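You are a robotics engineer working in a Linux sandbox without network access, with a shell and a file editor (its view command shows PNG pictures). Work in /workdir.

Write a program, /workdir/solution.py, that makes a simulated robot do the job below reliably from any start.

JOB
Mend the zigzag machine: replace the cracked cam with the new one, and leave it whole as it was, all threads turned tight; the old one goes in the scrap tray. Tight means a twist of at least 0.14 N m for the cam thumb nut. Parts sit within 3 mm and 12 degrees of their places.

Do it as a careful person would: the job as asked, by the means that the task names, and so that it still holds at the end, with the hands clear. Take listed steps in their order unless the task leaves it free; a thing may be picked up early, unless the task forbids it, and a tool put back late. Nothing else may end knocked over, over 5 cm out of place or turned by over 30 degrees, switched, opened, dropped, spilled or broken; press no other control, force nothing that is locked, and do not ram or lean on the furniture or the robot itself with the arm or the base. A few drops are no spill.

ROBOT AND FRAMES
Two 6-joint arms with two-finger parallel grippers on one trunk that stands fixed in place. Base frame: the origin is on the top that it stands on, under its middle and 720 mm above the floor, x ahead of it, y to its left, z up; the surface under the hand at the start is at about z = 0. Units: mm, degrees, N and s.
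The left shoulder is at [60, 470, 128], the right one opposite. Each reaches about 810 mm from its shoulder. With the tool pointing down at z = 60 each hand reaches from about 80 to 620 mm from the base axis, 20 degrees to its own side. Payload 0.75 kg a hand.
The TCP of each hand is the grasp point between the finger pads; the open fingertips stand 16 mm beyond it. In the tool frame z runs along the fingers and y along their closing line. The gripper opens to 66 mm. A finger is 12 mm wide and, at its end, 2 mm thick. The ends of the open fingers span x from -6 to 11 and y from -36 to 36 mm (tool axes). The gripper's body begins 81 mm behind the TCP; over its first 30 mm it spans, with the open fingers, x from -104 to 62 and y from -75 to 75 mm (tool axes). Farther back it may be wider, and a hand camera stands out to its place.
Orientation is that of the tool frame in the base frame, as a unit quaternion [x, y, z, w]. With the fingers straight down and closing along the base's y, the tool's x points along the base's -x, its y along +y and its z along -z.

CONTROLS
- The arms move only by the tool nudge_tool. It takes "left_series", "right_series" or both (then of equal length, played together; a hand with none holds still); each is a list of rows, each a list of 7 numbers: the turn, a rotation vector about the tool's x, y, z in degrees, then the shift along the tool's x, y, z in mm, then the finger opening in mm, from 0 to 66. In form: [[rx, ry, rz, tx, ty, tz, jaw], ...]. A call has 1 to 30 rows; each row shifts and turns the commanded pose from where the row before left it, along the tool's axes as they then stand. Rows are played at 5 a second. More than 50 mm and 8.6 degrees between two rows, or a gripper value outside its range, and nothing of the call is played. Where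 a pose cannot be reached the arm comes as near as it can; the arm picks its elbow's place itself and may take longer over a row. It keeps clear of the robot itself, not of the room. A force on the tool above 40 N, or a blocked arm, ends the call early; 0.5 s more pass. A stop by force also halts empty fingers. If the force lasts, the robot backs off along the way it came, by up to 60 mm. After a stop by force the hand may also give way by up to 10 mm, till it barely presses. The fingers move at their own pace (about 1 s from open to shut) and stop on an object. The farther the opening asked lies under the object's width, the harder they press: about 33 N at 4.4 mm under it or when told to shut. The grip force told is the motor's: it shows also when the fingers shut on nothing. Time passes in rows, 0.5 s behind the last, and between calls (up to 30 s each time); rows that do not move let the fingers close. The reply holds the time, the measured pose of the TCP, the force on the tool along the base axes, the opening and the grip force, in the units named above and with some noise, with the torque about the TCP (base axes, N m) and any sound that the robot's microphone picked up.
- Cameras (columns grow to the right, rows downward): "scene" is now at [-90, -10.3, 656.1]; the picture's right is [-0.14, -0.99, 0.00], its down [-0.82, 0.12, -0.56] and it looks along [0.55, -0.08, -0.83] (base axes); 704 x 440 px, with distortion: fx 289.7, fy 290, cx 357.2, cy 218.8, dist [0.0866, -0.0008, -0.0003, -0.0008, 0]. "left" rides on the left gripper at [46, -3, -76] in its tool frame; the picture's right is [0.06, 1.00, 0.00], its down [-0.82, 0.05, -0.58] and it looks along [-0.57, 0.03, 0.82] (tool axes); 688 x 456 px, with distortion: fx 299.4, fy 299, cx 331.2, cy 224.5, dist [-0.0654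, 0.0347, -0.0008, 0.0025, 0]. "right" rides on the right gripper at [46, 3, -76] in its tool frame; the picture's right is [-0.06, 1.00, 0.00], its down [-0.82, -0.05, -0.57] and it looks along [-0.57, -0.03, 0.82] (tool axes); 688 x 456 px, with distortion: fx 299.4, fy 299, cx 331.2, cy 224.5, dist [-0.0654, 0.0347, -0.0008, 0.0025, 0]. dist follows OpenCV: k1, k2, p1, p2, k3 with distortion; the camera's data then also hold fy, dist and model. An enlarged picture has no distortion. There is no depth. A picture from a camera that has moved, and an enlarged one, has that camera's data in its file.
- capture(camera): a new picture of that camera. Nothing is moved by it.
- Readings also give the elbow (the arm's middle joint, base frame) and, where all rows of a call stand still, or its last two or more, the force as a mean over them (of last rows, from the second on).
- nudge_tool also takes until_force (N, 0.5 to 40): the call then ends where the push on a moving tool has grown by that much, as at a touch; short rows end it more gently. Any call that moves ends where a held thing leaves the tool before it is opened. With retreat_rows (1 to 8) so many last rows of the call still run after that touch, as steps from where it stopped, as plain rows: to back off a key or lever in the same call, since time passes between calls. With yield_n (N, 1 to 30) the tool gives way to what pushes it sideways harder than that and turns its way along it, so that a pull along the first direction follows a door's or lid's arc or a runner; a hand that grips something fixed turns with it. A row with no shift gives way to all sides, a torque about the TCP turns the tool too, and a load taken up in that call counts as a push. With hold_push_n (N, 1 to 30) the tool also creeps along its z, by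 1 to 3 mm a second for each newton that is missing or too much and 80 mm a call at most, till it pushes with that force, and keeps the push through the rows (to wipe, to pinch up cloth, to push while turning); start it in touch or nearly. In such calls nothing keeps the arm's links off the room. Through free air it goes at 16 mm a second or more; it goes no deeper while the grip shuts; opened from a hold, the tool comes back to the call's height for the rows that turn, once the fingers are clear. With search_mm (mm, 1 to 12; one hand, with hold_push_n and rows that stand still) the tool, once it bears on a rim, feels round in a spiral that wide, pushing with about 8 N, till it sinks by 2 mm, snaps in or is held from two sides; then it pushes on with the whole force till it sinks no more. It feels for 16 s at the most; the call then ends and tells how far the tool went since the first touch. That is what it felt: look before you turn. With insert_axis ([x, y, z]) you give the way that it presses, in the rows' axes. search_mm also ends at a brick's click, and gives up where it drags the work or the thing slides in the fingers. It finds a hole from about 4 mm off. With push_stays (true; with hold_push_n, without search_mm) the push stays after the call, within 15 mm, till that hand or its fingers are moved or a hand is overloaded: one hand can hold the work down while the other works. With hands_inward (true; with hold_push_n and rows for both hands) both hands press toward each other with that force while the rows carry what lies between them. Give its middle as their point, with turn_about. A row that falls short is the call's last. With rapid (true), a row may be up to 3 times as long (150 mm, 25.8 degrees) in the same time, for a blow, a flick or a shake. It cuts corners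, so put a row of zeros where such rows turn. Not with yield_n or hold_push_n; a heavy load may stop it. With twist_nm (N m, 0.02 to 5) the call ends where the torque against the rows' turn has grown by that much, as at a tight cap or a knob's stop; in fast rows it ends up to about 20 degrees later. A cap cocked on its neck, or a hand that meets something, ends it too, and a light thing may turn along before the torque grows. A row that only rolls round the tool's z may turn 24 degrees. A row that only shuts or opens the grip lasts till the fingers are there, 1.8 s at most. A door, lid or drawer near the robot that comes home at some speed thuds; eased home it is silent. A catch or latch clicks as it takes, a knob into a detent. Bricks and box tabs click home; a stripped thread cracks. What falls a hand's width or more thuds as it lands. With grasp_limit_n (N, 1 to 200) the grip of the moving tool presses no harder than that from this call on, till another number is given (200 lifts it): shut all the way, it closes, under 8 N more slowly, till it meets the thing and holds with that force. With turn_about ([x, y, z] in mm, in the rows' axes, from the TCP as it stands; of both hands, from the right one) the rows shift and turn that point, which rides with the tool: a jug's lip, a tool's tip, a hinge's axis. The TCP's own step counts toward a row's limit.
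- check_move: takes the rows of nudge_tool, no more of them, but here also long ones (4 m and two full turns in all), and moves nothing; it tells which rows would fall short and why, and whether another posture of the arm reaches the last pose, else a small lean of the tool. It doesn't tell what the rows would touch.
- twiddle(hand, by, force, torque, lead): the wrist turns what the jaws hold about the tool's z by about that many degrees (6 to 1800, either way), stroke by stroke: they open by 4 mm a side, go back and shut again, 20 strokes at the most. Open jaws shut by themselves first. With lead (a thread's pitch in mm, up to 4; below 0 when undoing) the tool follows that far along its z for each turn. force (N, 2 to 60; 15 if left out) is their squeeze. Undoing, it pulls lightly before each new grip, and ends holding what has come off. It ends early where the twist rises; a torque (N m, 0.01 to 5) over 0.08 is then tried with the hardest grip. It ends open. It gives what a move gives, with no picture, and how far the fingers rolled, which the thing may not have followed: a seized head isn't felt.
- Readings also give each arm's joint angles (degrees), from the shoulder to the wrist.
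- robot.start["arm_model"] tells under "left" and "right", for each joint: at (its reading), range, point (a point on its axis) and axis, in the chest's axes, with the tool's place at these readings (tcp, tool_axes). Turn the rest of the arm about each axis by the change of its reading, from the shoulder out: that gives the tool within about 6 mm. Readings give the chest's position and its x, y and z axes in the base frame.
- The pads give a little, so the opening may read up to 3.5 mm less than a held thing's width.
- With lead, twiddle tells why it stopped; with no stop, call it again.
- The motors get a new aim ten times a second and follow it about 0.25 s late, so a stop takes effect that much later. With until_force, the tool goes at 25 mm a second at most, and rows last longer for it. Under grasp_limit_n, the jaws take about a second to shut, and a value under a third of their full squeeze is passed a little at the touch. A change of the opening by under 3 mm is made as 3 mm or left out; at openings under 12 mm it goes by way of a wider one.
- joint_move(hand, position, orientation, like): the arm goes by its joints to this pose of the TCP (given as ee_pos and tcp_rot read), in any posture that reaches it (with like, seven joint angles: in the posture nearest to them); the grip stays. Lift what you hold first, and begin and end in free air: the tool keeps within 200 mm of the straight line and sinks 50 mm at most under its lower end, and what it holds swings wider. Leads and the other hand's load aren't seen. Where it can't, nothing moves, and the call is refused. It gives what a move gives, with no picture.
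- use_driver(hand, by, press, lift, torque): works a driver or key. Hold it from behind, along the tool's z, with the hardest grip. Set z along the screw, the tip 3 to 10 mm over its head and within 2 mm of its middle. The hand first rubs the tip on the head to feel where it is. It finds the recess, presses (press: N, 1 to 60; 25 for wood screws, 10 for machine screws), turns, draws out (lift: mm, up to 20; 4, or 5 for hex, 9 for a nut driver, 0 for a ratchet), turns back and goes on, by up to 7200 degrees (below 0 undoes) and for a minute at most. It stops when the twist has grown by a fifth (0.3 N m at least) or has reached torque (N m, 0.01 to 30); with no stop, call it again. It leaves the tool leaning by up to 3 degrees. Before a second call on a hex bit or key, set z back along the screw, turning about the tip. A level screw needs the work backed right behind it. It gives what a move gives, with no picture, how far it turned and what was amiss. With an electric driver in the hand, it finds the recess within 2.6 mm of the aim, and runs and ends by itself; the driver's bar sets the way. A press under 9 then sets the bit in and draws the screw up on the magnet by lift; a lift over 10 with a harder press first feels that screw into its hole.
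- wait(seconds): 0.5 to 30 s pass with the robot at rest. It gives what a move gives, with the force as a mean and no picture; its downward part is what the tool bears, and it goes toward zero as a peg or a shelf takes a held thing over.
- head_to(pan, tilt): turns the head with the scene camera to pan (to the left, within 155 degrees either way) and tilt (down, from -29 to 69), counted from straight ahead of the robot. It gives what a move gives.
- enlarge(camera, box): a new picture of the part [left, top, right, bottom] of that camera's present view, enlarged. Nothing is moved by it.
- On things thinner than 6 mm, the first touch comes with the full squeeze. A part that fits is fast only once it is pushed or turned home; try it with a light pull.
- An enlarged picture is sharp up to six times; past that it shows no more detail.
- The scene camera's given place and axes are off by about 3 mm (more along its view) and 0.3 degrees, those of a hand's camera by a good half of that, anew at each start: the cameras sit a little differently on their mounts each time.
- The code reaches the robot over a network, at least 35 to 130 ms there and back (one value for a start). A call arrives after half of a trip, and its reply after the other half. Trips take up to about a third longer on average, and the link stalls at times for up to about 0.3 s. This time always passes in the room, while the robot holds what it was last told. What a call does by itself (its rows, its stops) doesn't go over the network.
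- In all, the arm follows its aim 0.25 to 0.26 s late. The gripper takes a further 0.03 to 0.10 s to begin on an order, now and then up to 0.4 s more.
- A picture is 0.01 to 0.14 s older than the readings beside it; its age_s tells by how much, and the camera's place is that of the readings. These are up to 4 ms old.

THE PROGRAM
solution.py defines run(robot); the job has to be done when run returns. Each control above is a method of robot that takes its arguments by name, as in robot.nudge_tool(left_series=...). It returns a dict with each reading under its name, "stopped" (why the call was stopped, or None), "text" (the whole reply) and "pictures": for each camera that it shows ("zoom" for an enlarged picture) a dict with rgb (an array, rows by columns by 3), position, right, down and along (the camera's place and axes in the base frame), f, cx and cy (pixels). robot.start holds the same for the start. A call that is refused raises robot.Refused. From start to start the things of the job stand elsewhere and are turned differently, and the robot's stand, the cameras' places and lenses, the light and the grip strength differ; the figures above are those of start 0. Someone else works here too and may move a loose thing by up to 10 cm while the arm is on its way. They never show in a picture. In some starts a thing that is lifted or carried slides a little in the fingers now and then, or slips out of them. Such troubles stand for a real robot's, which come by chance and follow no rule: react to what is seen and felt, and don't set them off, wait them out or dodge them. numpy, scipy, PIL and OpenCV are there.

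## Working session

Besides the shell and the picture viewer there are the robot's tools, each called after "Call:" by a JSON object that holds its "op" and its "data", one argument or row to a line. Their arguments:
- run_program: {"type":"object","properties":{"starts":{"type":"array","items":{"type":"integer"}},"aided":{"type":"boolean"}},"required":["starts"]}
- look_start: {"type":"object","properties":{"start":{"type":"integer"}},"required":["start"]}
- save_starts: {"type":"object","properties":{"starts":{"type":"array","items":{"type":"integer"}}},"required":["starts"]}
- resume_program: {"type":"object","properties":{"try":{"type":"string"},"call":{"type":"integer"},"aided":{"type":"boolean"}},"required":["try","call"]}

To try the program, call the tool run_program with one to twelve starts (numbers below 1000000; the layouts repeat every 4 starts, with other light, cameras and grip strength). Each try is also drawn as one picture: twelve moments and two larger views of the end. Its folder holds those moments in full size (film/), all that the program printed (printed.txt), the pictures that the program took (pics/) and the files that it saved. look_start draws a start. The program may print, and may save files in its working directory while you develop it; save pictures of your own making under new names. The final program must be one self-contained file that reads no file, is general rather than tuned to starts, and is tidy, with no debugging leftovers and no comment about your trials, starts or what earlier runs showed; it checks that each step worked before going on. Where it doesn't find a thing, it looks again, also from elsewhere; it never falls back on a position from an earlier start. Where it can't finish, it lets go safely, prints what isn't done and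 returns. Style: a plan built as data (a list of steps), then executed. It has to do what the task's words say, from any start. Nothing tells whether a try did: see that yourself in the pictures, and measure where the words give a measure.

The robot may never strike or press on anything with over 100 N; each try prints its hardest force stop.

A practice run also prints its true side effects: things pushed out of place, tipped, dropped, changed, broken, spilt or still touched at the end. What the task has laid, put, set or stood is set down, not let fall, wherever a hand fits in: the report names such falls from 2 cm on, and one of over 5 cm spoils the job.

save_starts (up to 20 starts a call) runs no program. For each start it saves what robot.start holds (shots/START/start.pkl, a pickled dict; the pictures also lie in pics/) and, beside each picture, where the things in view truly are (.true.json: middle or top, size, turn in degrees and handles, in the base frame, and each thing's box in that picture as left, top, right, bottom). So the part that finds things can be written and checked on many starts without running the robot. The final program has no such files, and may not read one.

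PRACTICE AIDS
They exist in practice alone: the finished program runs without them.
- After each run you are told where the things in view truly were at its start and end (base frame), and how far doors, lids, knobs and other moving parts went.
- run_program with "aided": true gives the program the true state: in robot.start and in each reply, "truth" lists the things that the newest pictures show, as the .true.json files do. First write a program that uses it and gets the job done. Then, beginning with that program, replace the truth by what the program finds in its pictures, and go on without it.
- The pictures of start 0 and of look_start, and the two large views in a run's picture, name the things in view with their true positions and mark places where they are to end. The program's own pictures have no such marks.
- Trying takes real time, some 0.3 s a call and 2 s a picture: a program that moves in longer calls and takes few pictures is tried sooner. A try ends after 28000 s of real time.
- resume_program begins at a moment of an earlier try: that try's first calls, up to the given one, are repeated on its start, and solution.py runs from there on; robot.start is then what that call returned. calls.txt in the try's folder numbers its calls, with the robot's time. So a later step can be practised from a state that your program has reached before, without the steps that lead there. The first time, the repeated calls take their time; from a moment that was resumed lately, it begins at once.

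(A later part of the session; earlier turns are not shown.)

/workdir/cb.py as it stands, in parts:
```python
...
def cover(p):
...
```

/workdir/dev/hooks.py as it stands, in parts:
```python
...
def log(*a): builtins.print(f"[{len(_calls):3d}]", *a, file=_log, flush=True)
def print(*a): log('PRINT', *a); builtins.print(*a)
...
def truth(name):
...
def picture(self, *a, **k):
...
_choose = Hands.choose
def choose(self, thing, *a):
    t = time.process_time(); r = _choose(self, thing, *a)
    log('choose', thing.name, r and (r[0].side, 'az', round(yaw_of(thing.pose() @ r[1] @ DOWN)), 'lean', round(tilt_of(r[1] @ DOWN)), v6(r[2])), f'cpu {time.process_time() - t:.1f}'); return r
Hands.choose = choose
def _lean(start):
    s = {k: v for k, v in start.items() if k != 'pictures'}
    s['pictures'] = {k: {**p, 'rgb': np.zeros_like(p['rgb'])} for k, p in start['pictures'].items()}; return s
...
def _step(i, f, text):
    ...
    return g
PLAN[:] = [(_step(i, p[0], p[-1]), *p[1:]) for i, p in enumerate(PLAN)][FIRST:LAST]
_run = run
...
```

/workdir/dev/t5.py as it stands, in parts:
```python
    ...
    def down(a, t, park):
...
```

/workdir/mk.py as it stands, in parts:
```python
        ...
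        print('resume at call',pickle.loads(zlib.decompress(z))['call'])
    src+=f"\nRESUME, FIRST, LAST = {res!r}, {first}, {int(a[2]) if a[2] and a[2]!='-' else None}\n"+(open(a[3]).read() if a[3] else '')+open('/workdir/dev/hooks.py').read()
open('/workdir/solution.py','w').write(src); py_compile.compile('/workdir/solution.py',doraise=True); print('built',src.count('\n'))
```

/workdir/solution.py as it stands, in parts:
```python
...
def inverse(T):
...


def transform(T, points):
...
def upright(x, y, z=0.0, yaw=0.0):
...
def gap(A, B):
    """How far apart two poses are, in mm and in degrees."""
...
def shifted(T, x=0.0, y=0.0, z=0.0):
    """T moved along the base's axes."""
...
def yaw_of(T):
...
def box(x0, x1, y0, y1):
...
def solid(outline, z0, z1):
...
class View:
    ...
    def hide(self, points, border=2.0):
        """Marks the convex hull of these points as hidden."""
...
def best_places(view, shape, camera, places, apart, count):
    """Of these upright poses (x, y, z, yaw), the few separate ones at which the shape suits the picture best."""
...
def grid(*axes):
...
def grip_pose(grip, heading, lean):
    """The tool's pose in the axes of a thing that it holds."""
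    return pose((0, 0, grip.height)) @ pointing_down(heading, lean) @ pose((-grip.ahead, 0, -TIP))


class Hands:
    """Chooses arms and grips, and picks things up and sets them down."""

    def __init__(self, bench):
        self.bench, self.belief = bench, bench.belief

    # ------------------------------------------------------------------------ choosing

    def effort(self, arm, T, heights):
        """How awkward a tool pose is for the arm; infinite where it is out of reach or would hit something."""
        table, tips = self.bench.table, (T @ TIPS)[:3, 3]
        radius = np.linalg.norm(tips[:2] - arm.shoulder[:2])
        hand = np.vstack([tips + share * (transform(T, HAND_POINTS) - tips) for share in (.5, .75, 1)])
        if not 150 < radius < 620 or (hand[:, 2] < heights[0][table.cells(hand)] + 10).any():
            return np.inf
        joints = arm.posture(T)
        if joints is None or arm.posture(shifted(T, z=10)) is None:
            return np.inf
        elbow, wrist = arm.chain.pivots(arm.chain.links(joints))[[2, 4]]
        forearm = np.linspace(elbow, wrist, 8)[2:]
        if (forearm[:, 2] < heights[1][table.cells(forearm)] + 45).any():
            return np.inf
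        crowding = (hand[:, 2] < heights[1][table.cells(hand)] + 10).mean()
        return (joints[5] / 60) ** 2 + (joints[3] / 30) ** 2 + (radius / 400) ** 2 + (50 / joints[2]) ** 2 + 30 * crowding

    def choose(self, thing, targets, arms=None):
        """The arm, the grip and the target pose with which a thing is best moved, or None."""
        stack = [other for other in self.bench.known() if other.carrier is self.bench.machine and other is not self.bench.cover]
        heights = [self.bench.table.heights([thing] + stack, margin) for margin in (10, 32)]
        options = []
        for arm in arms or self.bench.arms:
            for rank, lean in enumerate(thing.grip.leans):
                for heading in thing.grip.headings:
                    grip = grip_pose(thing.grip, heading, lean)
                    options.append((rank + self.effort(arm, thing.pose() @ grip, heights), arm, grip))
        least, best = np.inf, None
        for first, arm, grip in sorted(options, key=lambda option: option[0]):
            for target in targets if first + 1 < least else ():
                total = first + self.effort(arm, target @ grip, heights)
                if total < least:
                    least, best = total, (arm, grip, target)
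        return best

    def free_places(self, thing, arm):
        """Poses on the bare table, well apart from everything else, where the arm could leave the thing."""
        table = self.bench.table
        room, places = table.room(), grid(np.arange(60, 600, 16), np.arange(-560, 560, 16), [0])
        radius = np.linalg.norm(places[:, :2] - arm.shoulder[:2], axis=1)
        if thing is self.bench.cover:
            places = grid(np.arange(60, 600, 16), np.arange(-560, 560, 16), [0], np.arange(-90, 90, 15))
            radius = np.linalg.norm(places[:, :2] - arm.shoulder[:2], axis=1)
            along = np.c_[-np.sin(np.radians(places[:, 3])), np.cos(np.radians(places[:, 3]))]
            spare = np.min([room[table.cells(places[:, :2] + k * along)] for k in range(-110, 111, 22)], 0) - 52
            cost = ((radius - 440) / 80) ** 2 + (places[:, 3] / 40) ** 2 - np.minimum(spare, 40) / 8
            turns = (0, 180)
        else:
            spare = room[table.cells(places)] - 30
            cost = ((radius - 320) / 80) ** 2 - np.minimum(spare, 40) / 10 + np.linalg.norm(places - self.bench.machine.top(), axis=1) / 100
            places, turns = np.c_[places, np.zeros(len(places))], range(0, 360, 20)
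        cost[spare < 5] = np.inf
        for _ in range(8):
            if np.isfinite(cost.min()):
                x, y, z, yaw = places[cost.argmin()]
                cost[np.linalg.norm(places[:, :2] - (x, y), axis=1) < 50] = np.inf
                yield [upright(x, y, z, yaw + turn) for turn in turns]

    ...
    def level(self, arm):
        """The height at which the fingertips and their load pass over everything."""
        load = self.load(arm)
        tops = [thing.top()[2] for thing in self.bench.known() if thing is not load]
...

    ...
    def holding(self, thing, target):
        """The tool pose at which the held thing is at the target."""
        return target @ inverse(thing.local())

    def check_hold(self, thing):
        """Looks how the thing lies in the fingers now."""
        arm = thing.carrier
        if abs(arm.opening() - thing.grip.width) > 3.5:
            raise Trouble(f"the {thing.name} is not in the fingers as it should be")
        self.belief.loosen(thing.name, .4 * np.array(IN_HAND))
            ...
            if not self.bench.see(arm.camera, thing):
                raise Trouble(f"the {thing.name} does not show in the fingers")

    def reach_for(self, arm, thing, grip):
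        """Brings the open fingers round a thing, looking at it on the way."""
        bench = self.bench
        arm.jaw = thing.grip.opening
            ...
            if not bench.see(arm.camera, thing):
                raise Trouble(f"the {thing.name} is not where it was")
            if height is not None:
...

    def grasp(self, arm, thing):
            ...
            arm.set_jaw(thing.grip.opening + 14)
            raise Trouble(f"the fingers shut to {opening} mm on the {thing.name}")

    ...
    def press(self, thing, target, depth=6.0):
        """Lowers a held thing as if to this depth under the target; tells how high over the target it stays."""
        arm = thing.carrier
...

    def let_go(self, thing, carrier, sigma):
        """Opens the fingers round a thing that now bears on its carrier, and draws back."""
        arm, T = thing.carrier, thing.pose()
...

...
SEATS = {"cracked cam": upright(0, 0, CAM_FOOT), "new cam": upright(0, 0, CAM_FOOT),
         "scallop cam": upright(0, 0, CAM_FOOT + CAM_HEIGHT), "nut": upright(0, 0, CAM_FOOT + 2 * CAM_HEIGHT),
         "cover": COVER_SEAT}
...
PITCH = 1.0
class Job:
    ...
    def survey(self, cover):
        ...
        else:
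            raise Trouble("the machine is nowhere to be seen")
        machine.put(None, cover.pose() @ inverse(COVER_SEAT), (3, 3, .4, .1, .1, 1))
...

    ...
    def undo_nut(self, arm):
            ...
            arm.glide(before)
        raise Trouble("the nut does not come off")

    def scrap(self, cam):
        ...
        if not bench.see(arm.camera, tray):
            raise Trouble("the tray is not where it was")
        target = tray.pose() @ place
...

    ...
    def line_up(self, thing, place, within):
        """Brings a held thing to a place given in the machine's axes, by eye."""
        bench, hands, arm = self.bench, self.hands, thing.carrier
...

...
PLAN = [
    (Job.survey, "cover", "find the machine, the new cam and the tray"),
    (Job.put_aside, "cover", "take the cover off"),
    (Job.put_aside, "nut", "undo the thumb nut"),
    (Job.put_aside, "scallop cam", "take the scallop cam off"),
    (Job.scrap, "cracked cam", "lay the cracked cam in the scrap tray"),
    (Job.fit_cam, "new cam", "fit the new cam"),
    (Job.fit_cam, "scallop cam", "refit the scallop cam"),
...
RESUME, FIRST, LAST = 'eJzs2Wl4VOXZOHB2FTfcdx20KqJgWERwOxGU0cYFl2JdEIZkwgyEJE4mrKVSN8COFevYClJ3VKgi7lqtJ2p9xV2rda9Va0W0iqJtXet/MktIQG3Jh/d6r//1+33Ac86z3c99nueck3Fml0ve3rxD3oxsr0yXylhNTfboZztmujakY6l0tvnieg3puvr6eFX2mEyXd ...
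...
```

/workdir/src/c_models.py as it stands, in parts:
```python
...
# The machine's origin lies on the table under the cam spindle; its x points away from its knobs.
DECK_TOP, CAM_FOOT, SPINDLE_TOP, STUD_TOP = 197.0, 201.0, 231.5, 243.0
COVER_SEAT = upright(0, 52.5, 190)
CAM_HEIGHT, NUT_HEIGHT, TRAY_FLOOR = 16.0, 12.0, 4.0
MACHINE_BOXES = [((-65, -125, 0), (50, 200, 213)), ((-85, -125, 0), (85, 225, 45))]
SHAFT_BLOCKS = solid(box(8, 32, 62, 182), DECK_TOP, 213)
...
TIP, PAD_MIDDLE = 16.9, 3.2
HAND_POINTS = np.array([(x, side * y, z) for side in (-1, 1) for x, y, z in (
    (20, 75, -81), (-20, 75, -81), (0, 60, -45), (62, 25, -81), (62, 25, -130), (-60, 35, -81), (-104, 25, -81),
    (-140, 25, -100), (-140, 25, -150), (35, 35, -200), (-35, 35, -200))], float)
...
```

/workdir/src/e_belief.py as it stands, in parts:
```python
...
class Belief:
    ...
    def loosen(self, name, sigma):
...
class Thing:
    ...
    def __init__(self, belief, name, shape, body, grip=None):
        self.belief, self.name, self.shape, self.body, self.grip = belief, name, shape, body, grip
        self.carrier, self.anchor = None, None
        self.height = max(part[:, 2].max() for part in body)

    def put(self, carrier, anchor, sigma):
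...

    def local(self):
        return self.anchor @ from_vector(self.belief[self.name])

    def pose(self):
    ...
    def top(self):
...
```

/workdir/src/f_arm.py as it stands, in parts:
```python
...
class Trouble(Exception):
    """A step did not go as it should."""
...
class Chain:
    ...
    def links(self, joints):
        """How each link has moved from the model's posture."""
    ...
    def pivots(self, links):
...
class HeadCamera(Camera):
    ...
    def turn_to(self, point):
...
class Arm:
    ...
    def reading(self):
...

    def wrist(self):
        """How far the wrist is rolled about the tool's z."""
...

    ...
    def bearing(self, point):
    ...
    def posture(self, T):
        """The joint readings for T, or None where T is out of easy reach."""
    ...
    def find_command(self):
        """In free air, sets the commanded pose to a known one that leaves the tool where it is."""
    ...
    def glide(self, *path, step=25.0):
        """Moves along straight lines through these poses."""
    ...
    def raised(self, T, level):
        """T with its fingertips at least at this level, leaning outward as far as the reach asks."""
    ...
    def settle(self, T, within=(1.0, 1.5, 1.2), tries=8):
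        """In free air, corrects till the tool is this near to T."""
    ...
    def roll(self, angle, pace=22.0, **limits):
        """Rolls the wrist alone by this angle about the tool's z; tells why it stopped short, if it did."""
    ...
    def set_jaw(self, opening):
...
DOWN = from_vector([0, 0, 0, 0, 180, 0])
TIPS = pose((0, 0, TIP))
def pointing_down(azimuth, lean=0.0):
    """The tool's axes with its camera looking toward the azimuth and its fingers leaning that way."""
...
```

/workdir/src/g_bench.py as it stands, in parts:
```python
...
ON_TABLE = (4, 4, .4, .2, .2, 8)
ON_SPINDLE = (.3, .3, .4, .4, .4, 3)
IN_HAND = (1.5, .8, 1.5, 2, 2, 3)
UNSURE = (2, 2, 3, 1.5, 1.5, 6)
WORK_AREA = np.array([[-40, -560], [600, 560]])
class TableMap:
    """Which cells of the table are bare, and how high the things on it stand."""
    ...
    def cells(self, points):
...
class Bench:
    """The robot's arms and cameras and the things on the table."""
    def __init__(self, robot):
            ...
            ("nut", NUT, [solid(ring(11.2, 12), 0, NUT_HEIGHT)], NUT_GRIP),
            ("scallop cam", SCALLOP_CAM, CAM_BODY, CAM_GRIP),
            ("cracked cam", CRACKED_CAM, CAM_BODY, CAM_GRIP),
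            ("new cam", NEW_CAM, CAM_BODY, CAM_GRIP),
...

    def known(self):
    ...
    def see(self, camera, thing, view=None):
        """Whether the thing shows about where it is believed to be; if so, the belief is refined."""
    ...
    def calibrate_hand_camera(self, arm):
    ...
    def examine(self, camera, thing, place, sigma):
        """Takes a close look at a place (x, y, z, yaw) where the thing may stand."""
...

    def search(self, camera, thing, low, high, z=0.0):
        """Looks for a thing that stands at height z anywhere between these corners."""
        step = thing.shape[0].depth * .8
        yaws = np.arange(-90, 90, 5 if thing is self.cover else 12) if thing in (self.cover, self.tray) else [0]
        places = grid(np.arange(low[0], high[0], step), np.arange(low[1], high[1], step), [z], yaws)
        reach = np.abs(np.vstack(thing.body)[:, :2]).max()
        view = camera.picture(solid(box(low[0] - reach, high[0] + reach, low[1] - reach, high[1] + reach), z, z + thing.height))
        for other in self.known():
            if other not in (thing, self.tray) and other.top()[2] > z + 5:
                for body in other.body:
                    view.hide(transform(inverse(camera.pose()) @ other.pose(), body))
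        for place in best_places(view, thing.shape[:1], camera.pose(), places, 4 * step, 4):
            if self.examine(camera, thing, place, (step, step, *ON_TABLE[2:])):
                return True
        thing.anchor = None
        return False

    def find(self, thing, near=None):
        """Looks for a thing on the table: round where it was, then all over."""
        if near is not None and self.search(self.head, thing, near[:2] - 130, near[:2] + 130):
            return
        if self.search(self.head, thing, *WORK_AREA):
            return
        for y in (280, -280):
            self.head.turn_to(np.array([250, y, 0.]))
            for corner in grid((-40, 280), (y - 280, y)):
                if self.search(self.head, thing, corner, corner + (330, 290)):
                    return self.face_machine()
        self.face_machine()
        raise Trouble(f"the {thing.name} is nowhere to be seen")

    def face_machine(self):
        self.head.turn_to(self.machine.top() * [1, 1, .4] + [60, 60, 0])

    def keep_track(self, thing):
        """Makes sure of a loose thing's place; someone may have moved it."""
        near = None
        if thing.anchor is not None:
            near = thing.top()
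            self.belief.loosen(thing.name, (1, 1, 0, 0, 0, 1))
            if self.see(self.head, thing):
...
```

```bash
cd /workdir && cp -r src /tmp/src_old && python3 - <<'E'
import re
def sub(f, a, b):
    s = open(f).read(); assert s.count(a) == 1, (f, a, s.count(a)); open(f, 'w').write(s.replace(a, b))
# models
sub('src/c_models.py', 'DECK_TOP, CAM_FOOT, SPINDLE_TOP, STUD_TOP = 197.0, 201.0, 231.5, 243.0\nCOVER_SEAT = upright(0, 52.5, 190)\nCAM_HEIGHT, NUT_HEIGHT, TRAY_FLOOR = 16.0, 12.0, 4.0\n',
 'DECK_TOP, SPINDLE_TOP, THREAD_START, STUD_TOP = 197.0, 231.5, 239.0, 243.0\nCAM_HEIGHT, NUT_HEIGHT, TRAY_FLOOR, PITCH = 16.0, 12.0, 4.0, 1.0\n'
 'SEATS = {"cover": upright(0, 52.5, 190), "nut": upright(0, 0, 233), "scallop cam": upright(0, 0, 217),\n         "cracked cam": upright(0, 0, 201), "new cam": upright(0, 0, 201)}\n')
sub('src/e_belief.py', '''        self.carrier, self.anchor = None, None
''', '''        self.carrier, self.anchor, self.last_seen = None, None, None
''')
sub('src/e_belief.py', '''    def local(self):''', '''    def lose(self):
        if self.anchor is not None:
            self.last_seen = self.top()
        self.carrier, self.anchor = None, None

    def local(self):''')
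sub('src/f_arm.py', '''    def wrist(self):''', '''    def twist(self):
        """The torque that works against a roll of the wrist, its own friction included."""
        return -float(np.dot(self.link.readings[self.side + "_torque"], self.reading()[:3, 2]))

    def wrist(self):''')
s = open('src/g_bench.py').read()
i = s.index('    def search(self, camera'); 
s = s[:i] + '''    def search(self, camera, thing, low, high, z=0.0):
        """Looks for a thing that stands at height z anywhere between these corners."""
        step = thing.shape[0].depth * .8
        yaws = np.arange(-90, 90, 5 if thing is self.cover else 12) if thing in (self.cover, self.tray) else [0]
        places = grid(np.arange(low[0], high[0], step), np.arange(low[1], high[1], step), [z], yaws)
        reach = np.abs(np.vstack(thing.body)[:, :2]).max()
        view = camera.picture(solid(box(low[0] - reach, high[0] + reach, low[1] - reach, high[1] + reach), z, z + thing.height))
        for other in self.known():
            if other not in (thing, self.tray) and other.top()[2] > z + 5 and (other is not self.machine or z < DECK_TOP):
                for body in other.body:
                    view.hide(transform(inverse(camera.pose()) @ other.pose(), body))
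        for place in best_places(view, thing.shape[:1], camera.pose(), places, 4 * step, 4):
            if self.examine(camera, thing, place, (step, step, *ON_TABLE[2:])):
                return True
        thing.anchor = None
        return False

    def search_near(self, camera, thing, point, radius, z=0.0):
        return self.search(camera, thing, point[:2] - radius, point[:2] + radius, z)

    def face_machine(self):
        self.head.turn_to(self.machine.top() * [1, 1, .4] + [60, 60, 0])

    def still_there(self, thing):
        """Whether the head camera shows a thing where it was left; if not, it counts as lost."""
        if thing.anchor is not None:
            self.belief.loosen(thing.name, (1, 1, .5 if thing.carrier else 0, 0, 0, 1))
            if not self.see(self.head, thing):
                thing.lose()
        return thing.anchor is not None

    def spot(self, thing):
        """Looks for a lost thing on the table with the head camera: round where it was, then all over."""
        near = thing.last_seen is not None and self.search_near(self.head, thing, thing.last_seen, 130)
        return near or self.search(self.head, thing, *WORK_AREA)

    def scan(self, thing):
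        """Looks for a lost thing more closely: in the tray, on the deck, and over the table with the head turned."""
        if thing not in (self.cover, self.tray):
            if self.tray.anchor is not None and self.search_near(self.head, thing, self.tray.top(), 55, TRAY_FLOOR):
                return True
            deck = transform(self.machine.pose(), solid(box(-40, 40, -85, 190), 0, 0))
            if self.cover.carrier is not self.machine and self.search(self.head, thing, deck.min(0), deck.max(0), DECK_TOP):
                return True
        found = False
        for y in (280, -280):
            if not found:
                self.head.turn_to(np.array([250, y, 0.]))
                found = any(self.search(self.head, thing, corner, corner + (330, 290)) for corner in grid((-40, 280), (y - 280, y)))
        self.face_machine()
        return found
'''
open('src/g_bench.py', 'w').write(s)
E
cat > src/h_hands.py <<'E'


# ---------------------------------------------------------------------------- handling things

def grip_pose(grip, heading, lean):
    """The tool's pose in the axes of a thing that it holds."""
    return pose((0, 0, grip.height)) @ pointing_down(heading, lean) @ pose((-grip.ahead, 0, -TIP))


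class Hands:
    """Chooses arms and grips, and picks things up and sets them down."""

    def __init__(self, bench):
        self.bench, self.belief = bench, bench.belief

    # ------------------------------------------------------------------------ choosing

    def effort(self, arm, T, heights):
        """How awkward a tool pose is for the arm; infinite where it is out of reach or would hit something."""
        table, tips = self.bench.table, (T @ TIPS)[:3, 3]
        radius = np.linalg.norm(tips[:2] - arm.shoulder[:2])
        hand = np.vstack([tips + share * (transform(T, HAND_POINTS) - tips) for share in (.5, .75, 1)])
        if not 150 < radius < 620 or (hand[:, 2] < heights[0][table.cells(hand)] + 10).any():
            return np.inf
        joints = arm.posture(T)
        if joints is None or arm.posture(shifted(T, z=10)) is None:
            return np.inf
        elbow, wrist = arm.chain.pivots(arm.chain.links(joints))[[2, 4]]
        forearm = np.linspace(elbow, wrist, 8)[2:]
        if (forearm[:, 2] < heights[1][table.cells(forearm)] + 45).any():
            return np.inf
        crowding = (hand[:, 2] < heights[1][table.cells(hand)] + 10).mean()
        return (joints[5] / 60) ** 2 + (joints[3] / 30) ** 2 + (radius / 400) ** 2 + (50 / joints[2]) ** 2 + 30 * crowding

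    def choose(self, thing, targets, arms=None, leans=None):
        """The arm, the grip and the target pose with which a thing is best moved, or None."""
        stack = [other for other in self.bench.known() if other.carrier is self.bench.machine and other is not self.bench.cover]
        heights = [self.bench.table.heights([thing] + stack, margin) for margin in (10, 32)]
        options = []
        for arm in arms or self.bench.arms:
            for rank, lean in enumerate(leans or thing.grip.leans):
                for heading in thing.grip.headings:
                    grip = grip_pose(thing.grip, heading, lean)
                    options.append((rank + self.effort(arm, thing.pose() @ grip, heights), arm, grip))
        if thing.carrier in self.bench.arms:
            options = [(0, thing.carrier, inverse(thing.local()))]
        least, best = np.inf, None
        for first, arm, grip in sorted(options, key=lambda option: option[0]):
            for target in targets if first + 1 < least else ():
                total = first + self.effort(arm, target @ grip, heights)
                if total < least:
                    least, best = total, (arm, grip, target)
        return best

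    def free_places(self, thing, arm):
        """Poses on the bare table, well apart from everything else, where the arm could leave the thing."""
        table, long = self.bench.table, thing is self.bench.cover
        places = grid(np.arange(60, 600, 16), np.arange(-560, 560, 16), [0], np.arange(-90, 90, 15) if long else [0])
        room, radius = table.room(), np.linalg.norm(places[:, :2] - arm.shoulder[:2], axis=1)
        if long:
            along = np.c_[-np.sin(np.radians(places[:, 3])), np.cos(np.radians(places[:, 3]))]
            spare = np.min([room[table.cells(places[:, :2] + k * along)] for k in range(-110, 111, 22)], 0) - 52
            cost = ((radius - 440) / 80) ** 2 + (places[:, 3] / 40) ** 2 - np.minimum(spare, 40) / 8
        else:
            spare, way = room[table.cells(places)] - 30, np.linalg.norm(places[:, :3] - self.bench.machine.top(), axis=1)
            cost = ((radius - 320) / 80) ** 2 + way / 100 - np.minimum(spare, 40) / 10
        cost[spare < 5] = np.inf
        for _ in range(8):
            if np.isfinite(cost.min()):
                x, y, z, yaw = places[cost.argmin()]
                cost[np.linalg.norm(places[:, :2] - (x, y), axis=1) < 50] = np.inf
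                yield [upright(x, y, z, yaw + turn) for turn in range(0, 360, 180 if long else 20)]

    def choose_aside(self, thing, arms, leans=None):
        """Like choose, with a free place on the table as the target."""
        for arm in [thing.carrier] if thing.carrier in arms else arms:
            for targets in self.free_places(thing, arm):
                choice = self.choose(thing, targets, [arm], leans)
                if choice:
                    return choice
        raise Trouble(f"no hand can bring the {thing.name} to a free place")

    # ------------------------------------------------------------------------ moving

    def load(self, arm):
        return next((thing for thing in self.bench.known() if thing.carrier is arm), None)

    def level(self, arm):
        """The height at which the fingertips and their load pass over everything."""
        load = self.load(arm)
        tops = [thing.top()[2] for thing in self.bench.known() if thing is not load]
        return max(tops + [STUD_TOP + 5]) + 25 + (load.grip.height if load else 0)

    def travel(self, arm, goal):
        arm.travel(goal, self.level(arm))
        arm.settle(goal, (2.5, 3.5, 2), 3)

    def rest(self, arm):
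        if gap(arm.pose(), arm.home)[0] > 30:
            arm.travel(arm.home, self.level(arm))
            arm.find_command()

    def peer(self, thing):
        """Looks for a lost thing with the hand cameras, which see behind the machine too."""
        for arm in self.bench.arms:
            for x, y in ((380, 130), (330, 380), (130, 230)):
                point = np.array([x, y * np.sign(arm.shoulder[1]), 0])
                over = upright(*point[:2], 300, arm.bearing(point)) @ pose((-40, 0, 0)) @ pointing_down(0, -10) @ inverse(TIPS)
                arm.jaw = 66
                arm.travel(arm.raised(over, 0), self.level(arm))
                if self.bench.search_near(arm.camera, thing, point, 170):
                    self.rest(arm)
                    return True
            self.rest(arm)
        return False

    def holding(self, thing, target):
        """The tool pose at which the held thing is at the target."""
        return target @ inverse(thing.local())

    def grips(self, arm, thing):
        return abs(arm.opening() - thing.grip.width) < 2.5

    def check_hold(self, thing):
        """Looks how the thing lies in the fingers now."""
        arm = thing.carrier
        if not self.grips(arm, thing):
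            raise Trouble(f"the {thing.name} is not in the fingers as it should be")
        self.belief.loosen(thing.name, .4 * np.array(IN_HAND))
        if not self.bench.see(arm.camera, thing):
            self.belief.loosen(thing.name, 3 * np.array(IN_HAND))
            if not self.bench.see(arm.camera, thing):
                raise Trouble(f"the {thing.name} does not show in the fingers")

    def reach_for(self, arm, thing, grip):
        """Brings the open fingers round a thing, looking at it on the way."""
        bench = self.bench
        arm.jaw = thing.grip.opening
        self.travel(arm, arm.raised(thing.pose() @ grip, thing.top()[2] + 45))
        for height in (thing.height - thing.grip.height + 12, 0, None):
            if thing.carrier is bench.machine and thing is not bench.cover:
                bench.see(arm.camera, bench.machine)
            if not bench.see(arm.camera, thing):
                thing.lose()
                raise Trouble(f"the {thing.name} is not where it was")
            if height is not None:
                goal = shifted(thing.pose() @ grip, z=height)
                arm.glide(goal, step=6)
                arm.settle(goal, (1.5, 3, 1.5) if height else (1.2, 1.5, 1.5), 6)
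        if not arm.settle(thing.pose() @ grip, (2.5, 3, 3)):
            raise Trouble(f"the fingers do not get round the {thing.name}")

    def grasp(self, arm, thing):
        opening = arm.set_jaw(0)
        if not self.grips(arm, thing):
            arm.set_jaw(thing.grip.opening + 6)
            raise Trouble(f"the fingers shut to {opening} mm on the {thing.name}")

    def take_over(self, arm, thing):
        self.grasp(arm, thing)
        thing.put(arm, inverse(arm.pose()) @ thing.pose(), (1, 1, .5, .7, .7, 2))
        self.check_hold(thing)

    def lift(self, thing):
        """Draws a held thing straight up till it is clear of the table or of the spindle."""
        arm, start = thing.carrier, thing.pose()
        height = start[2, 3] + 20 if start[2, 3] < DECK_TOP - 30 else STUD_TOP + (20 if thing is self.bench.cover else 9)
        for extra in (0, 6, 12):
            if thing.pose()[2, 3] < height - 5:
                arm.glide(self.holding(thing, shifted(start, z=height + extra - start[2, 3])), step=6)
        if thing.pose()[2, 3] < height - 5:
            raise Trouble(f"the {thing.name} does not come up")

    def press(self, thing, target, depth):
        """Lowers a held thing as if to this depth under the target; tells how high over the target it stays."""
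        thing.carrier.glide(self.holding(thing, shifted(target, z=-depth)), step=3)
        return thing.pose()[2, 3] - target[2, 3]

    def let_go(self, thing, carrier, sigma):
        """Opens the fingers round a thing that now bears on its carrier, and draws back."""
        arm, T = thing.carrier, thing.pose()
        arm.glide(arm.pose())
        arm.set_jaw(thing.grip.opening)
        T = upright(*T[:3, 3], yaw_of(T))
        thing.put(carrier, inverse(carrier.pose()) @ T if carrier else T, sigma)
        arm.glide(arm.raised(arm.pose(), thing.top()[2] + 25), step=8)

    def set_down(self, thing, target):
        """Sets a held thing down at the target, feeling for the surface; tells whether it then shows there."""
        arm = thing.carrier
        self.belief.loosen(thing.name, IN_HAND)
        self.bench.see(arm.camera, thing)
        arm.glide(self.holding(thing, shifted(target, z=6)), step=8)
        for depth in (5, 10, 15):
            if self.press(thing, target, depth) > 3 - depth:
                break
        self.let_go(thing, None, ON_TABLE)
        thing.anchor[2, 3] = target[2, 3]
        return self.bench.see(arm.camera, thing)

    def leave(self, thing, target):
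        """Carries a held thing to a place on the table and sets it down there."""
        self.travel(thing.carrier, self.holding(thing, shifted(target, z=25)))
        if not self.set_down(thing, target):
            raise Trouble(f"the {thing.name} does not show where it was set down")
E
cat > src/i_job.py <<'E'


# ---------------------------------------------------------------------------- the job

TIGHT = 0.14     # N m
STROKE = 135.0   # how far the wrist rolls to either side while it turns the nut
ATTEMPTS = 5
DITHER = [(0, 0), (0, 0), (0, 0), (.7, 0), (-.7, 0), (0, .7), (0, -.7), (1, 1), (-1, -1), (1, -1), (-1, 1)]


class Job:
    """The steps of the plan. Each begins by looking where its thing is, so that it can be tried again."""

    def __init__(self, robot):
        self.bench = Bench(robot)
        self.hands = Hands(self.bench)

    # ------------------------------------------------------------------------ where things are

    def seated(self, thing):
        offset, turn = gap(self.bench.machine.pose() @ SEATS[thing.name], thing.pose())
        return offset < 2.3 and (turn < 9 or thing is self.bench.nut)

    def in_tray(self, thing):
        return (abs(transform(inverse(self.bench.tray.pose()), thing.pose()[:3, 3])) < (35, 45, 10)).all()

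    def on_machine(self, thing):
        """Whether the head camera shows a lost thing on its seat, or caught over it."""
        bench, seat = self.bench, SEATS[thing.name]
        for height in (seat[2, 3], {bench.cover: DECK_TOP, bench.nut: THREAD_START}.get(thing, SPINDLE_TOP)):
            thing.put(bench.machine, shifted(seat, z=height - seat[2, 3]), UNSURE)
            if bench.see(bench.head, thing):
                return True
        thing.carrier, thing.anchor = None, None
        return False

    def find(self, thing):
        if not (self.bench.spot(thing) or self.bench.scan(thing) or self.hands.peer(thing)):
            raise Trouble(f"the {thing.name} is nowhere to be seen")

    def take_stock(self, thing):
        """With the hands out of the way, looks where this thing and the loose ones are, and where the table is bare."""
        bench = self.bench
        for arm in bench.arms:
            self.hands.rest(arm)
        if bench.cover.carrier is not bench.machine:
            bench.see(bench.head, bench.machine)
        for other in bench.known():
            if other.carrier is None and other not in (thing, bench.machine) and not bench.still_there(other):
                bench.spot(other)
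        if not bench.still_there(thing) and not self.on_machine(thing):
            self.find(thing)
        bench.table = TableMap(bench, bench.head.picture())

    # ------------------------------------------------------------------------ picking and mounting

    def arms_in_order(self):
        """The arm on the side away from the tray comes first: there is more room to leave things."""
        bench = self.bench
        tray = bench.tray.top() if bench.tray.anchor is not None else bench.tray.last_seen
        return sorted(bench.arms, key=lambda arm: -np.linalg.norm(arm.shoulder - tray))

    def pick(self, arm, thing, grip):
        self.hands.reach_for(arm, thing, grip)
        if thing is self.bench.nut and thing.carrier is self.bench.machine:
            self.undo_nut(arm, grip)
        else:
            self.hands.take_over(arm, thing)
        self.hands.lift(thing)

    def move_aside(self, thing):
        threaded = thing is self.bench.nut and thing.carrier is self.bench.machine
        arm, grip, target = self.hands.choose_aside(thing, self.arms_in_order(), (0,) if threaded else None)
        self.pick(arm, thing, grip)
        self.hands.leave(thing, target)

    def fetch(self, thing, targets, leans=None):
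        """Picks a thing up in a grip that suits one of the targets, which is returned."""
        choice = self.hands.choose(thing, targets, leans=leans)
        if not choice:
            self.move_aside(thing)
            raise Trouble(f"the {thing.name} had to be moved to a handier place first")
        arm, grip, target = choice
        self.pick(arm, thing, grip)
        return target

    def line_up(self, thing, place, within):
        """Brings a held thing to a place given in the machine's axes, by eye."""
        bench, hands, arm = self.bench, self.hands, thing.carrier
        hands.check_hold(thing)
        if thing is bench.cover:
            bench.see(bench.head, thing)
        else:
            bench.see(arm.camera, bench.machine)
        goal = hands.holding(thing, bench.machine.pose() @ place)
        arm.glide(goal, step=5)
        arm.settle(goal, within)

    def mount(self, thing, place, rims):
        """Lowers a held thing onto a place in the machine's axes, past rims given as (x to keep, height)."""
        hands, machine, arm = self.hands, self.bench.machine, thing.carrier
        within = (.6, 2, .5 if thing is self.bench.cover else 1.2)

        def at(x, y, z):
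            return shifted(place, x, y, z - place[2, 3])

        clear = STUD_TOP + (27 if thing is self.bench.cover else 15)
        hands.travel(arm, arm.raised(hands.holding(thing, machine.pose() @ at(0, 0, clear)), 0))
        self.line_up(thing, at(0, 0, clear - 6), (2, 3, 1.5))
        self.line_up(thing, at(rims[0][0], 0, rims[0][1] + 8), (1.5, 3, 1.2))
        for x, rim in rims:
            for dx, dy in DITHER:
                self.line_up(thing, at(x + dx, dy, rim + 3.5), within)
                if hands.press(thing, machine.pose() @ at(x + dx, dy, rim), 8) < max(place[2, 3] - rim + 2, -4):
                    break
            else:
                raise Trouble(f"the {thing.name} does not go on")
        for depth in (5, 10):
            hands.press(thing, machine.pose() @ place, depth)
            hands.check_hold(thing)
            if thing.pose()[2, 3] < (machine.pose() @ place)[2, 3] + 2:
                return
        raise Trouble(f"the {thing.name} does not go all the way down")

    def confirm_seat(self, thing):
        bench = self.bench
        for arm in bench.arms:
            self.hands.rest(arm)
        if not (bench.still_there(thing) and self.seated(thing)):
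            raise Trouble(f"the {thing.name} does not sit in its place")
        thing.put(bench.machine, SEATS[thing.name], ON_SPINDLE)

    # ------------------------------------------------------------------------ the nut

    def encircle_nut(self, arm, wrist):
        """Rolls the open hand to a wrist angle and brings its fingers round the nut anew."""
        nut = self.bench.nut
        arm.set_jaw(nut.grip.opening)
        arm.roll(wrist - arm.wrist())
        arm.settle(upright(*nut.pose()[:3, 3] + (0, 0, 1.5)) @ grip_pose(nut.grip, yaw_of(arm.pose() @ DOWN), 0), (1.5, 2.3, 2.5), 6)

    def stroke(self, arm, way, **limits):
        """Turns the nut by one roll of the wrist (way 1 does it up) and looks how high it then stands."""
        nut = self.bench.nut
        self.encircle_nut(arm, -way * STROKE)
        self.hands.grasp(arm, nut)
        start = arm.wrist()
        stopped = arm.roll(way * 2 * STROKE, **limits)
        nut.anchor = shifted(nut.anchor, z=PITCH * (start - arm.wrist()) / 360)
        self.bench.belief.loosen(nut.name, (0, 0, .5, 0, 0, 0))
        self.bench.see(arm.camera, nut)
        return stopped

    def comes_along(self, arm):
        """Whether the hand can rise under a light pull; if not, it goes back."""
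        before = arm.pose()
        arm.glide(shifted(before, z=7), step=3)
        if arm.pose()[2, 3] > before[2, 3] + 3:
            return True
        arm.glide(before)
        return False

    def undo_nut(self, arm, grip):
        nut = self.bench.nut
        for _ in range(20):
            stopped = self.stroke(arm, -1)
            in_hand = pose((inverse(arm.pose()) @ nut.pose())[:3, 3], inverse(grip)[:3, :3])
            if not stopped and self.hands.grips(arm, nut) and nut.local()[2, 3] > THREAD_START - 2 and self.comes_along(arm):
                nut.put(arm, in_hand, IN_HAND)
                return self.hands.check_hold(nut)
        raise Trouble("the nut does not come off")

    def start_thread(self, nut):
        """Sets the nut on its stud and turns it till it holds against a pull; gives the arm that did so."""
        machine = self.bench.machine
        target = self.fetch(nut, [machine.pose() @ upright(0, 0, THREAD_START, yaw) for yaw in range(0, 360, 15)], (0,))
        arm, place = nut.carrier, inverse(machine.pose()) @ target
        self.mount(nut, place, [(0, STUD_TOP)])
        nut.put(machine, place, ON_SPINDLE)
        arm.roll(min(120, STROKE - arm.wrist()))
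        in_hand = inverse(arm.pose()) @ nut.pose()
        if self.hands.grips(arm, nut) and self.comes_along(arm):
            nut.put(arm, in_hand, IN_HAND)
            raise Trouble("the nut did not catch its thread")
        return arm

    def tighten(self, arm):
        """Twists the nut till the pads creep; gives that twist, less the wrist's own friction."""
        def creep(count):
            twists = []
            for _ in range(count):
                arm.roll(2)
                twists.append(arm.twist())
            return twists

        self.encircle_nut(arm, -10)
        friction = np.mean(creep(8)[1:])
        self.encircle_nut(arm, arm.wrist())
        self.hands.grasp(arm, self.bench.nut)
        return np.mean(creep(10)[4:]) - friction

    # ------------------------------------------------------------------------ steps

    def survey(self, cover):
        bench, machine = self.bench, self.bench.machine
        for arm in bench.arms:
            bench.calibrate_hand_camera(arm)
            arm.find_command()
        for y in (0, 250, -250):
            bench.head.turn_to(np.array([260, y, 100.]))
            if machine.anchor is not None or bench.search(bench.head, cover, (100, y - 250), (500, y + 250), SEATS["cover"][2, 3]):
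                break
        else:
            raise Trouble("the machine is nowhere to be seen")
        machine.put(None, cover.pose() @ inverse(SEATS["cover"]), (3, 3, .4, .1, .1, 1))
        cover.put(machine, SEATS["cover"], (.6, .6, .3, .1, .1, .2))
        for name in ("cracked cam", "scallop cam", "nut"):
            bench.things[name].put(machine, SEATS[name], ON_SPINDLE)
        bench.face_machine()
        bench.see(bench.head, cover)
        self.find(bench.things["new cam"])
        self.find(bench.tray)

    def take_off(self, thing):
        self.take_stock(thing)
        if thing.pose()[2, 3] > DECK_TOP - 30:
            self.move_aside(thing)

    def scrap(self, cam):
        bench, hands, tray = self.bench, self.hands, self.bench.tray
        if tray.anchor is None:
            self.find(tray)
        self.take_stock(cam)
        if tray.anchor is None:
            raise Trouble("the tray is out of sight")
        if self.in_tray(cam):
            return
        target = self.fetch(cam, [tray.pose() @ upright(0, 0, TRAY_FLOOR, yaw) for yaw in range(0, 360, 20)])
        arm = cam.carrier
        hands.travel(arm, hands.holding(cam, shifted(target, z=110)))
        self.bench.belief.loosen(tray.name, (2, 2, 0, 0, 0, 2))
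        if not bench.see(arm.camera, tray):
            raise Trouble("the tray is not where it was")
        target[:2, 3] = tray.top()[:2]
        arm.glide(hands.holding(cam, shifted(target, z=30)))
        hands.set_down(cam, target)
        hands.rest(arm)
        if not (bench.still_there(tray) and bench.still_there(cam) and self.in_tray(cam)):
            raise Trouble("the cracked cam does not show in the tray")

    def put_on(self, thing):
        machine, seat = self.bench.machine, SEATS[thing.name]
        self.take_stock(thing)
        if not self.seated(thing):
            rims = [(0, DECK_TOP)] if thing is self.bench.cover else [(-.8, STUD_TOP), (0, SPINDLE_TOP)]
            self.fetch(thing, [machine.pose() @ shifted(seat, z=rims[0][1] - seat[2, 3])])
            self.mount(thing, seat, rims)
            self.hands.let_go(thing, machine, UNSURE)
        self.confirm_seat(thing)

    def screw_on(self, nut):
        hands = self.hands
        self.take_stock(nut)
        if nut.carrier is self.bench.machine:
            arm, grip, _ = hands.choose_aside(nut, self.arms_in_order(), (0,))
            hands.reach_for(arm, nut, grip)
        else:
            arm = self.start_thread(nut)
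        for _ in range(14):
            stopped = self.stroke(arm, 1, twist_nm=.15)
            if stopped or nut.local()[2, 3] < SEATS["nut"][2, 3] + .1:
                twist = self.tighten(arm)
                if twist > TIGHT + .02:
                    break
        else:
            raise Trouble("the nut does not get tight")
        print(f"the nut holds a twist of {twist:.2f} N m")
        arm.set_jaw(nut.grip.opening)
        self.confirm_seat(nut)

    # ------------------------------------------------------------------------ when a step fails

    def free_hand(self, arm):
        """Leaves what the hand holds in a safe place and draws the hand back."""
        hands, load = self.hands, self.hands.load(arm)
        if load and arm.opening() < 5:
            load.lose()
        elif load:
            try:
                hands.lift(load)
            except Trouble:
                hands.let_go(load, self.bench.machine if load.pose()[2, 3] > DECK_TOP - 30 else None, UNSURE)
            else:
                hands.leave(load, hands.choose_aside(load, [arm])[2])
        elif arm.jaw == 0 and arm.opening() > 5:
            arm.set_jaw(min(66, arm.opening() + 14))
        hands.rest(arm)

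    def free_hands(self):
        for arm in self.bench.arms:
            for _ in range(3):
                try:
                    self.free_hand(arm)
                    break
                except Trouble as trouble:
                    print(f"while freeing the {arm.side} hand: {trouble}")

    def carry_out(self, step):
        for _ in range(ATTEMPTS):
            try:
                step.action(self, self.bench.things[step.thing])
                return True
            except Trouble as trouble:
                print(f"{step.text}: {trouble}")
                self.free_hands()
        return False


Step = namedtuple("Step", "action thing text")
PLAN = [
    Step(Job.survey, "cover", "find the machine, the new cam and the tray"),
    Step(Job.take_off, "cover", "take the cover off"),
    Step(Job.take_off, "nut", "undo the thumb nut"),
    Step(Job.take_off, "scallop cam", "take the scallop cam off"),
    Step(Job.scrap, "cracked cam", "lay the cracked cam in the scrap tray"),
    Step(Job.put_on, "new cam", "fit the new cam"),
    Step(Job.put_on, "scallop cam", "put the scallop cam back"),
    Step(Job.screw_on, "nut", "screw the thumb nut on tight"),
    Step(Job.put_on, "cover", "put the cover back"),
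    Step(Job.scrap, "cracked cam", "see that the cracked cam still lies in the tray"),
]


def run(robot):
    job = Job(robot)
    for number, step in enumerate(PLAN):
        if not job.carry_out(step):
            print("Not done: " + "; ".join(rest.text for rest in PLAN[number:]) + ".")
            return
    print("Done: the new cam is in, the machine is whole and the cracked cam lies in the tray.")
E
python3 - <<'E'
f='/workdir/dev/hooks.py'; s=open(f).read()
s=s.replace("PLAN[:] = [(_step(i, p[0], p[-1]), *p[1:]) for i, p in enumerate(PLAN)][FIRST:LAST]","PLAN[:] = [Step(_step(i, p[0], p[-1]), *p[1:]) for i, p in enumerate(PLAN)][FIRST:LAST]")
s=s.replace("def choose(self, thing, *a):\n    t = time.process_time(); r = _choose(self, thing, *a)","def choose(self, thing, *a, **k):\n    t = time.process_time(); r = _choose(self, thing, *a, **k)")
s=s.replace("def _lean(start):","""_press = Hands.press
def press(self, thing, target, depth):
    r = _press(self, thing, target, depth); log('PRESS', thing.name, 'to', target[2, 3].round(1), 'depth', depth, '->', round(r, 1), truth(thing.name)); return r
Hands.press = press
def _lean(start):""")
open(f,'w').write(s)
E
./mk.py && python3 -m pyflakes solution.py 2>/dev/null | head
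```

```text
built 1608
```

Call:
{"op": "run_program", "data": {
  "starts": [4,5],
  "aided": true
}}

```text
start 4: the program ran to its end; ended at 688 s after 504 calls; force stops 1, the hardest at 49 N; side effects: none; picture: runs/022_start4/film.png
truly, at the start (base frame, mm): new cam middle [165.0, 320.0, 8.0], turned -65.0 degrees; top cover middle [195.0, 57.0, 230.0], turned -90.0 degrees; scrap tray top [145.0, -260.0, 4.0], turned -90.0 degrees; leaflet middle [411.0, -307.0, 133.0], turned -86.0 degrees; fabric bolt middle [360.0, -800.0, 203.0], turned -91.0 degrees; scrap tray middle [145.0, -260.0, 13.0], turned -90.0 degrees
truly, at the end (base frame, mm): top cover middle [195.0, 57.0, 230.0], turned -90.0 degrees; cracked cam middle [149.0, -259.0, 12.0], turned -112.0 degrees; scrap tray top [145.0, -260.0, 4.0], turned -90.0 degrees; leaflet middle [411.0, -307.0, 133.0], turned -86.0 degrees; fabric bolt middle [360.0, -800.0, 203.0], turned -91.0 degrees; scrap tray middle [145.0, -260.0, 13.0], turned -90.0 degrees
screw the thumb nut on tight: the left arm was stopped: stopped in row 2 (left hand): the force on the tool passed its limit at 49 N (the readings are from after the stop); the commanded pose is now the measured one
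the nut holds a twist of 0.22 N m
Done: the new cam is in, the machine is whole and the cracked cam lies in the tray.

start 5: the program ran to its end; ended at 713 s after 570 calls; force stops 0; side effects: none; picture: runs/022_start5/film.png
truly, at the start (base frame, mm): new cam middle [165.0, 320.0, 8.0], turned -65.0 degrees; top cover middle [195.0, 57.0, 230.0], turned -90.0 degrees; scrap tray top [145.0, -260.0, 4.0], turned -90.0 degrees; leaflet middle [425.0, -315.0, 133.0], turned -81.0 degrees; fabric bolt middle [360.0, -800.0, 203.0], turned -91.0 degrees; scrap tray middle [145.0, -260.0, 13.0], turned -90.0 degrees
truly, at the end (base frame, mm): new cam middle [195.0, 5.0, 209.0], turned -90.0 degrees; scallop cam middle [63.0, 171.0, 8.0], turned 134.0 degrees; top cover middle [505.0, 427.0, 40.0], turned -60.0 degrees; cam thumb nut middle [345.0, 366.0, 6.0], turned -164.0 degrees; cracked cam middle [149.0, -257.0, 12.0], turned -111.0 degrees; scrap tray top [145.0, -260.0, 4.0], turned -90.0 degrees; leaflet middle [425.0, -315.0, 133.0], turned -81.0 degrees; fabric bolt middle [360.0, -800.0, 203.0], turned -91.0 degrees; scrap tray middle [145.0, -260.0, 13.0], turned -90.0 degrees
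fit the new cam: the new cam does not sit in its place
fit the new cam: the new cam does not sit in its place
fit the new cam: the new cam does not sit in its place
fit the new cam: the new cam does not sit in its place
fit the new cam: the new cam does not sit in its place
Not done: fit the new cam; put the scallop cam back; screw the thumb nut on tight; put the cover back; see that the cracked cam still lies in the tray.
```

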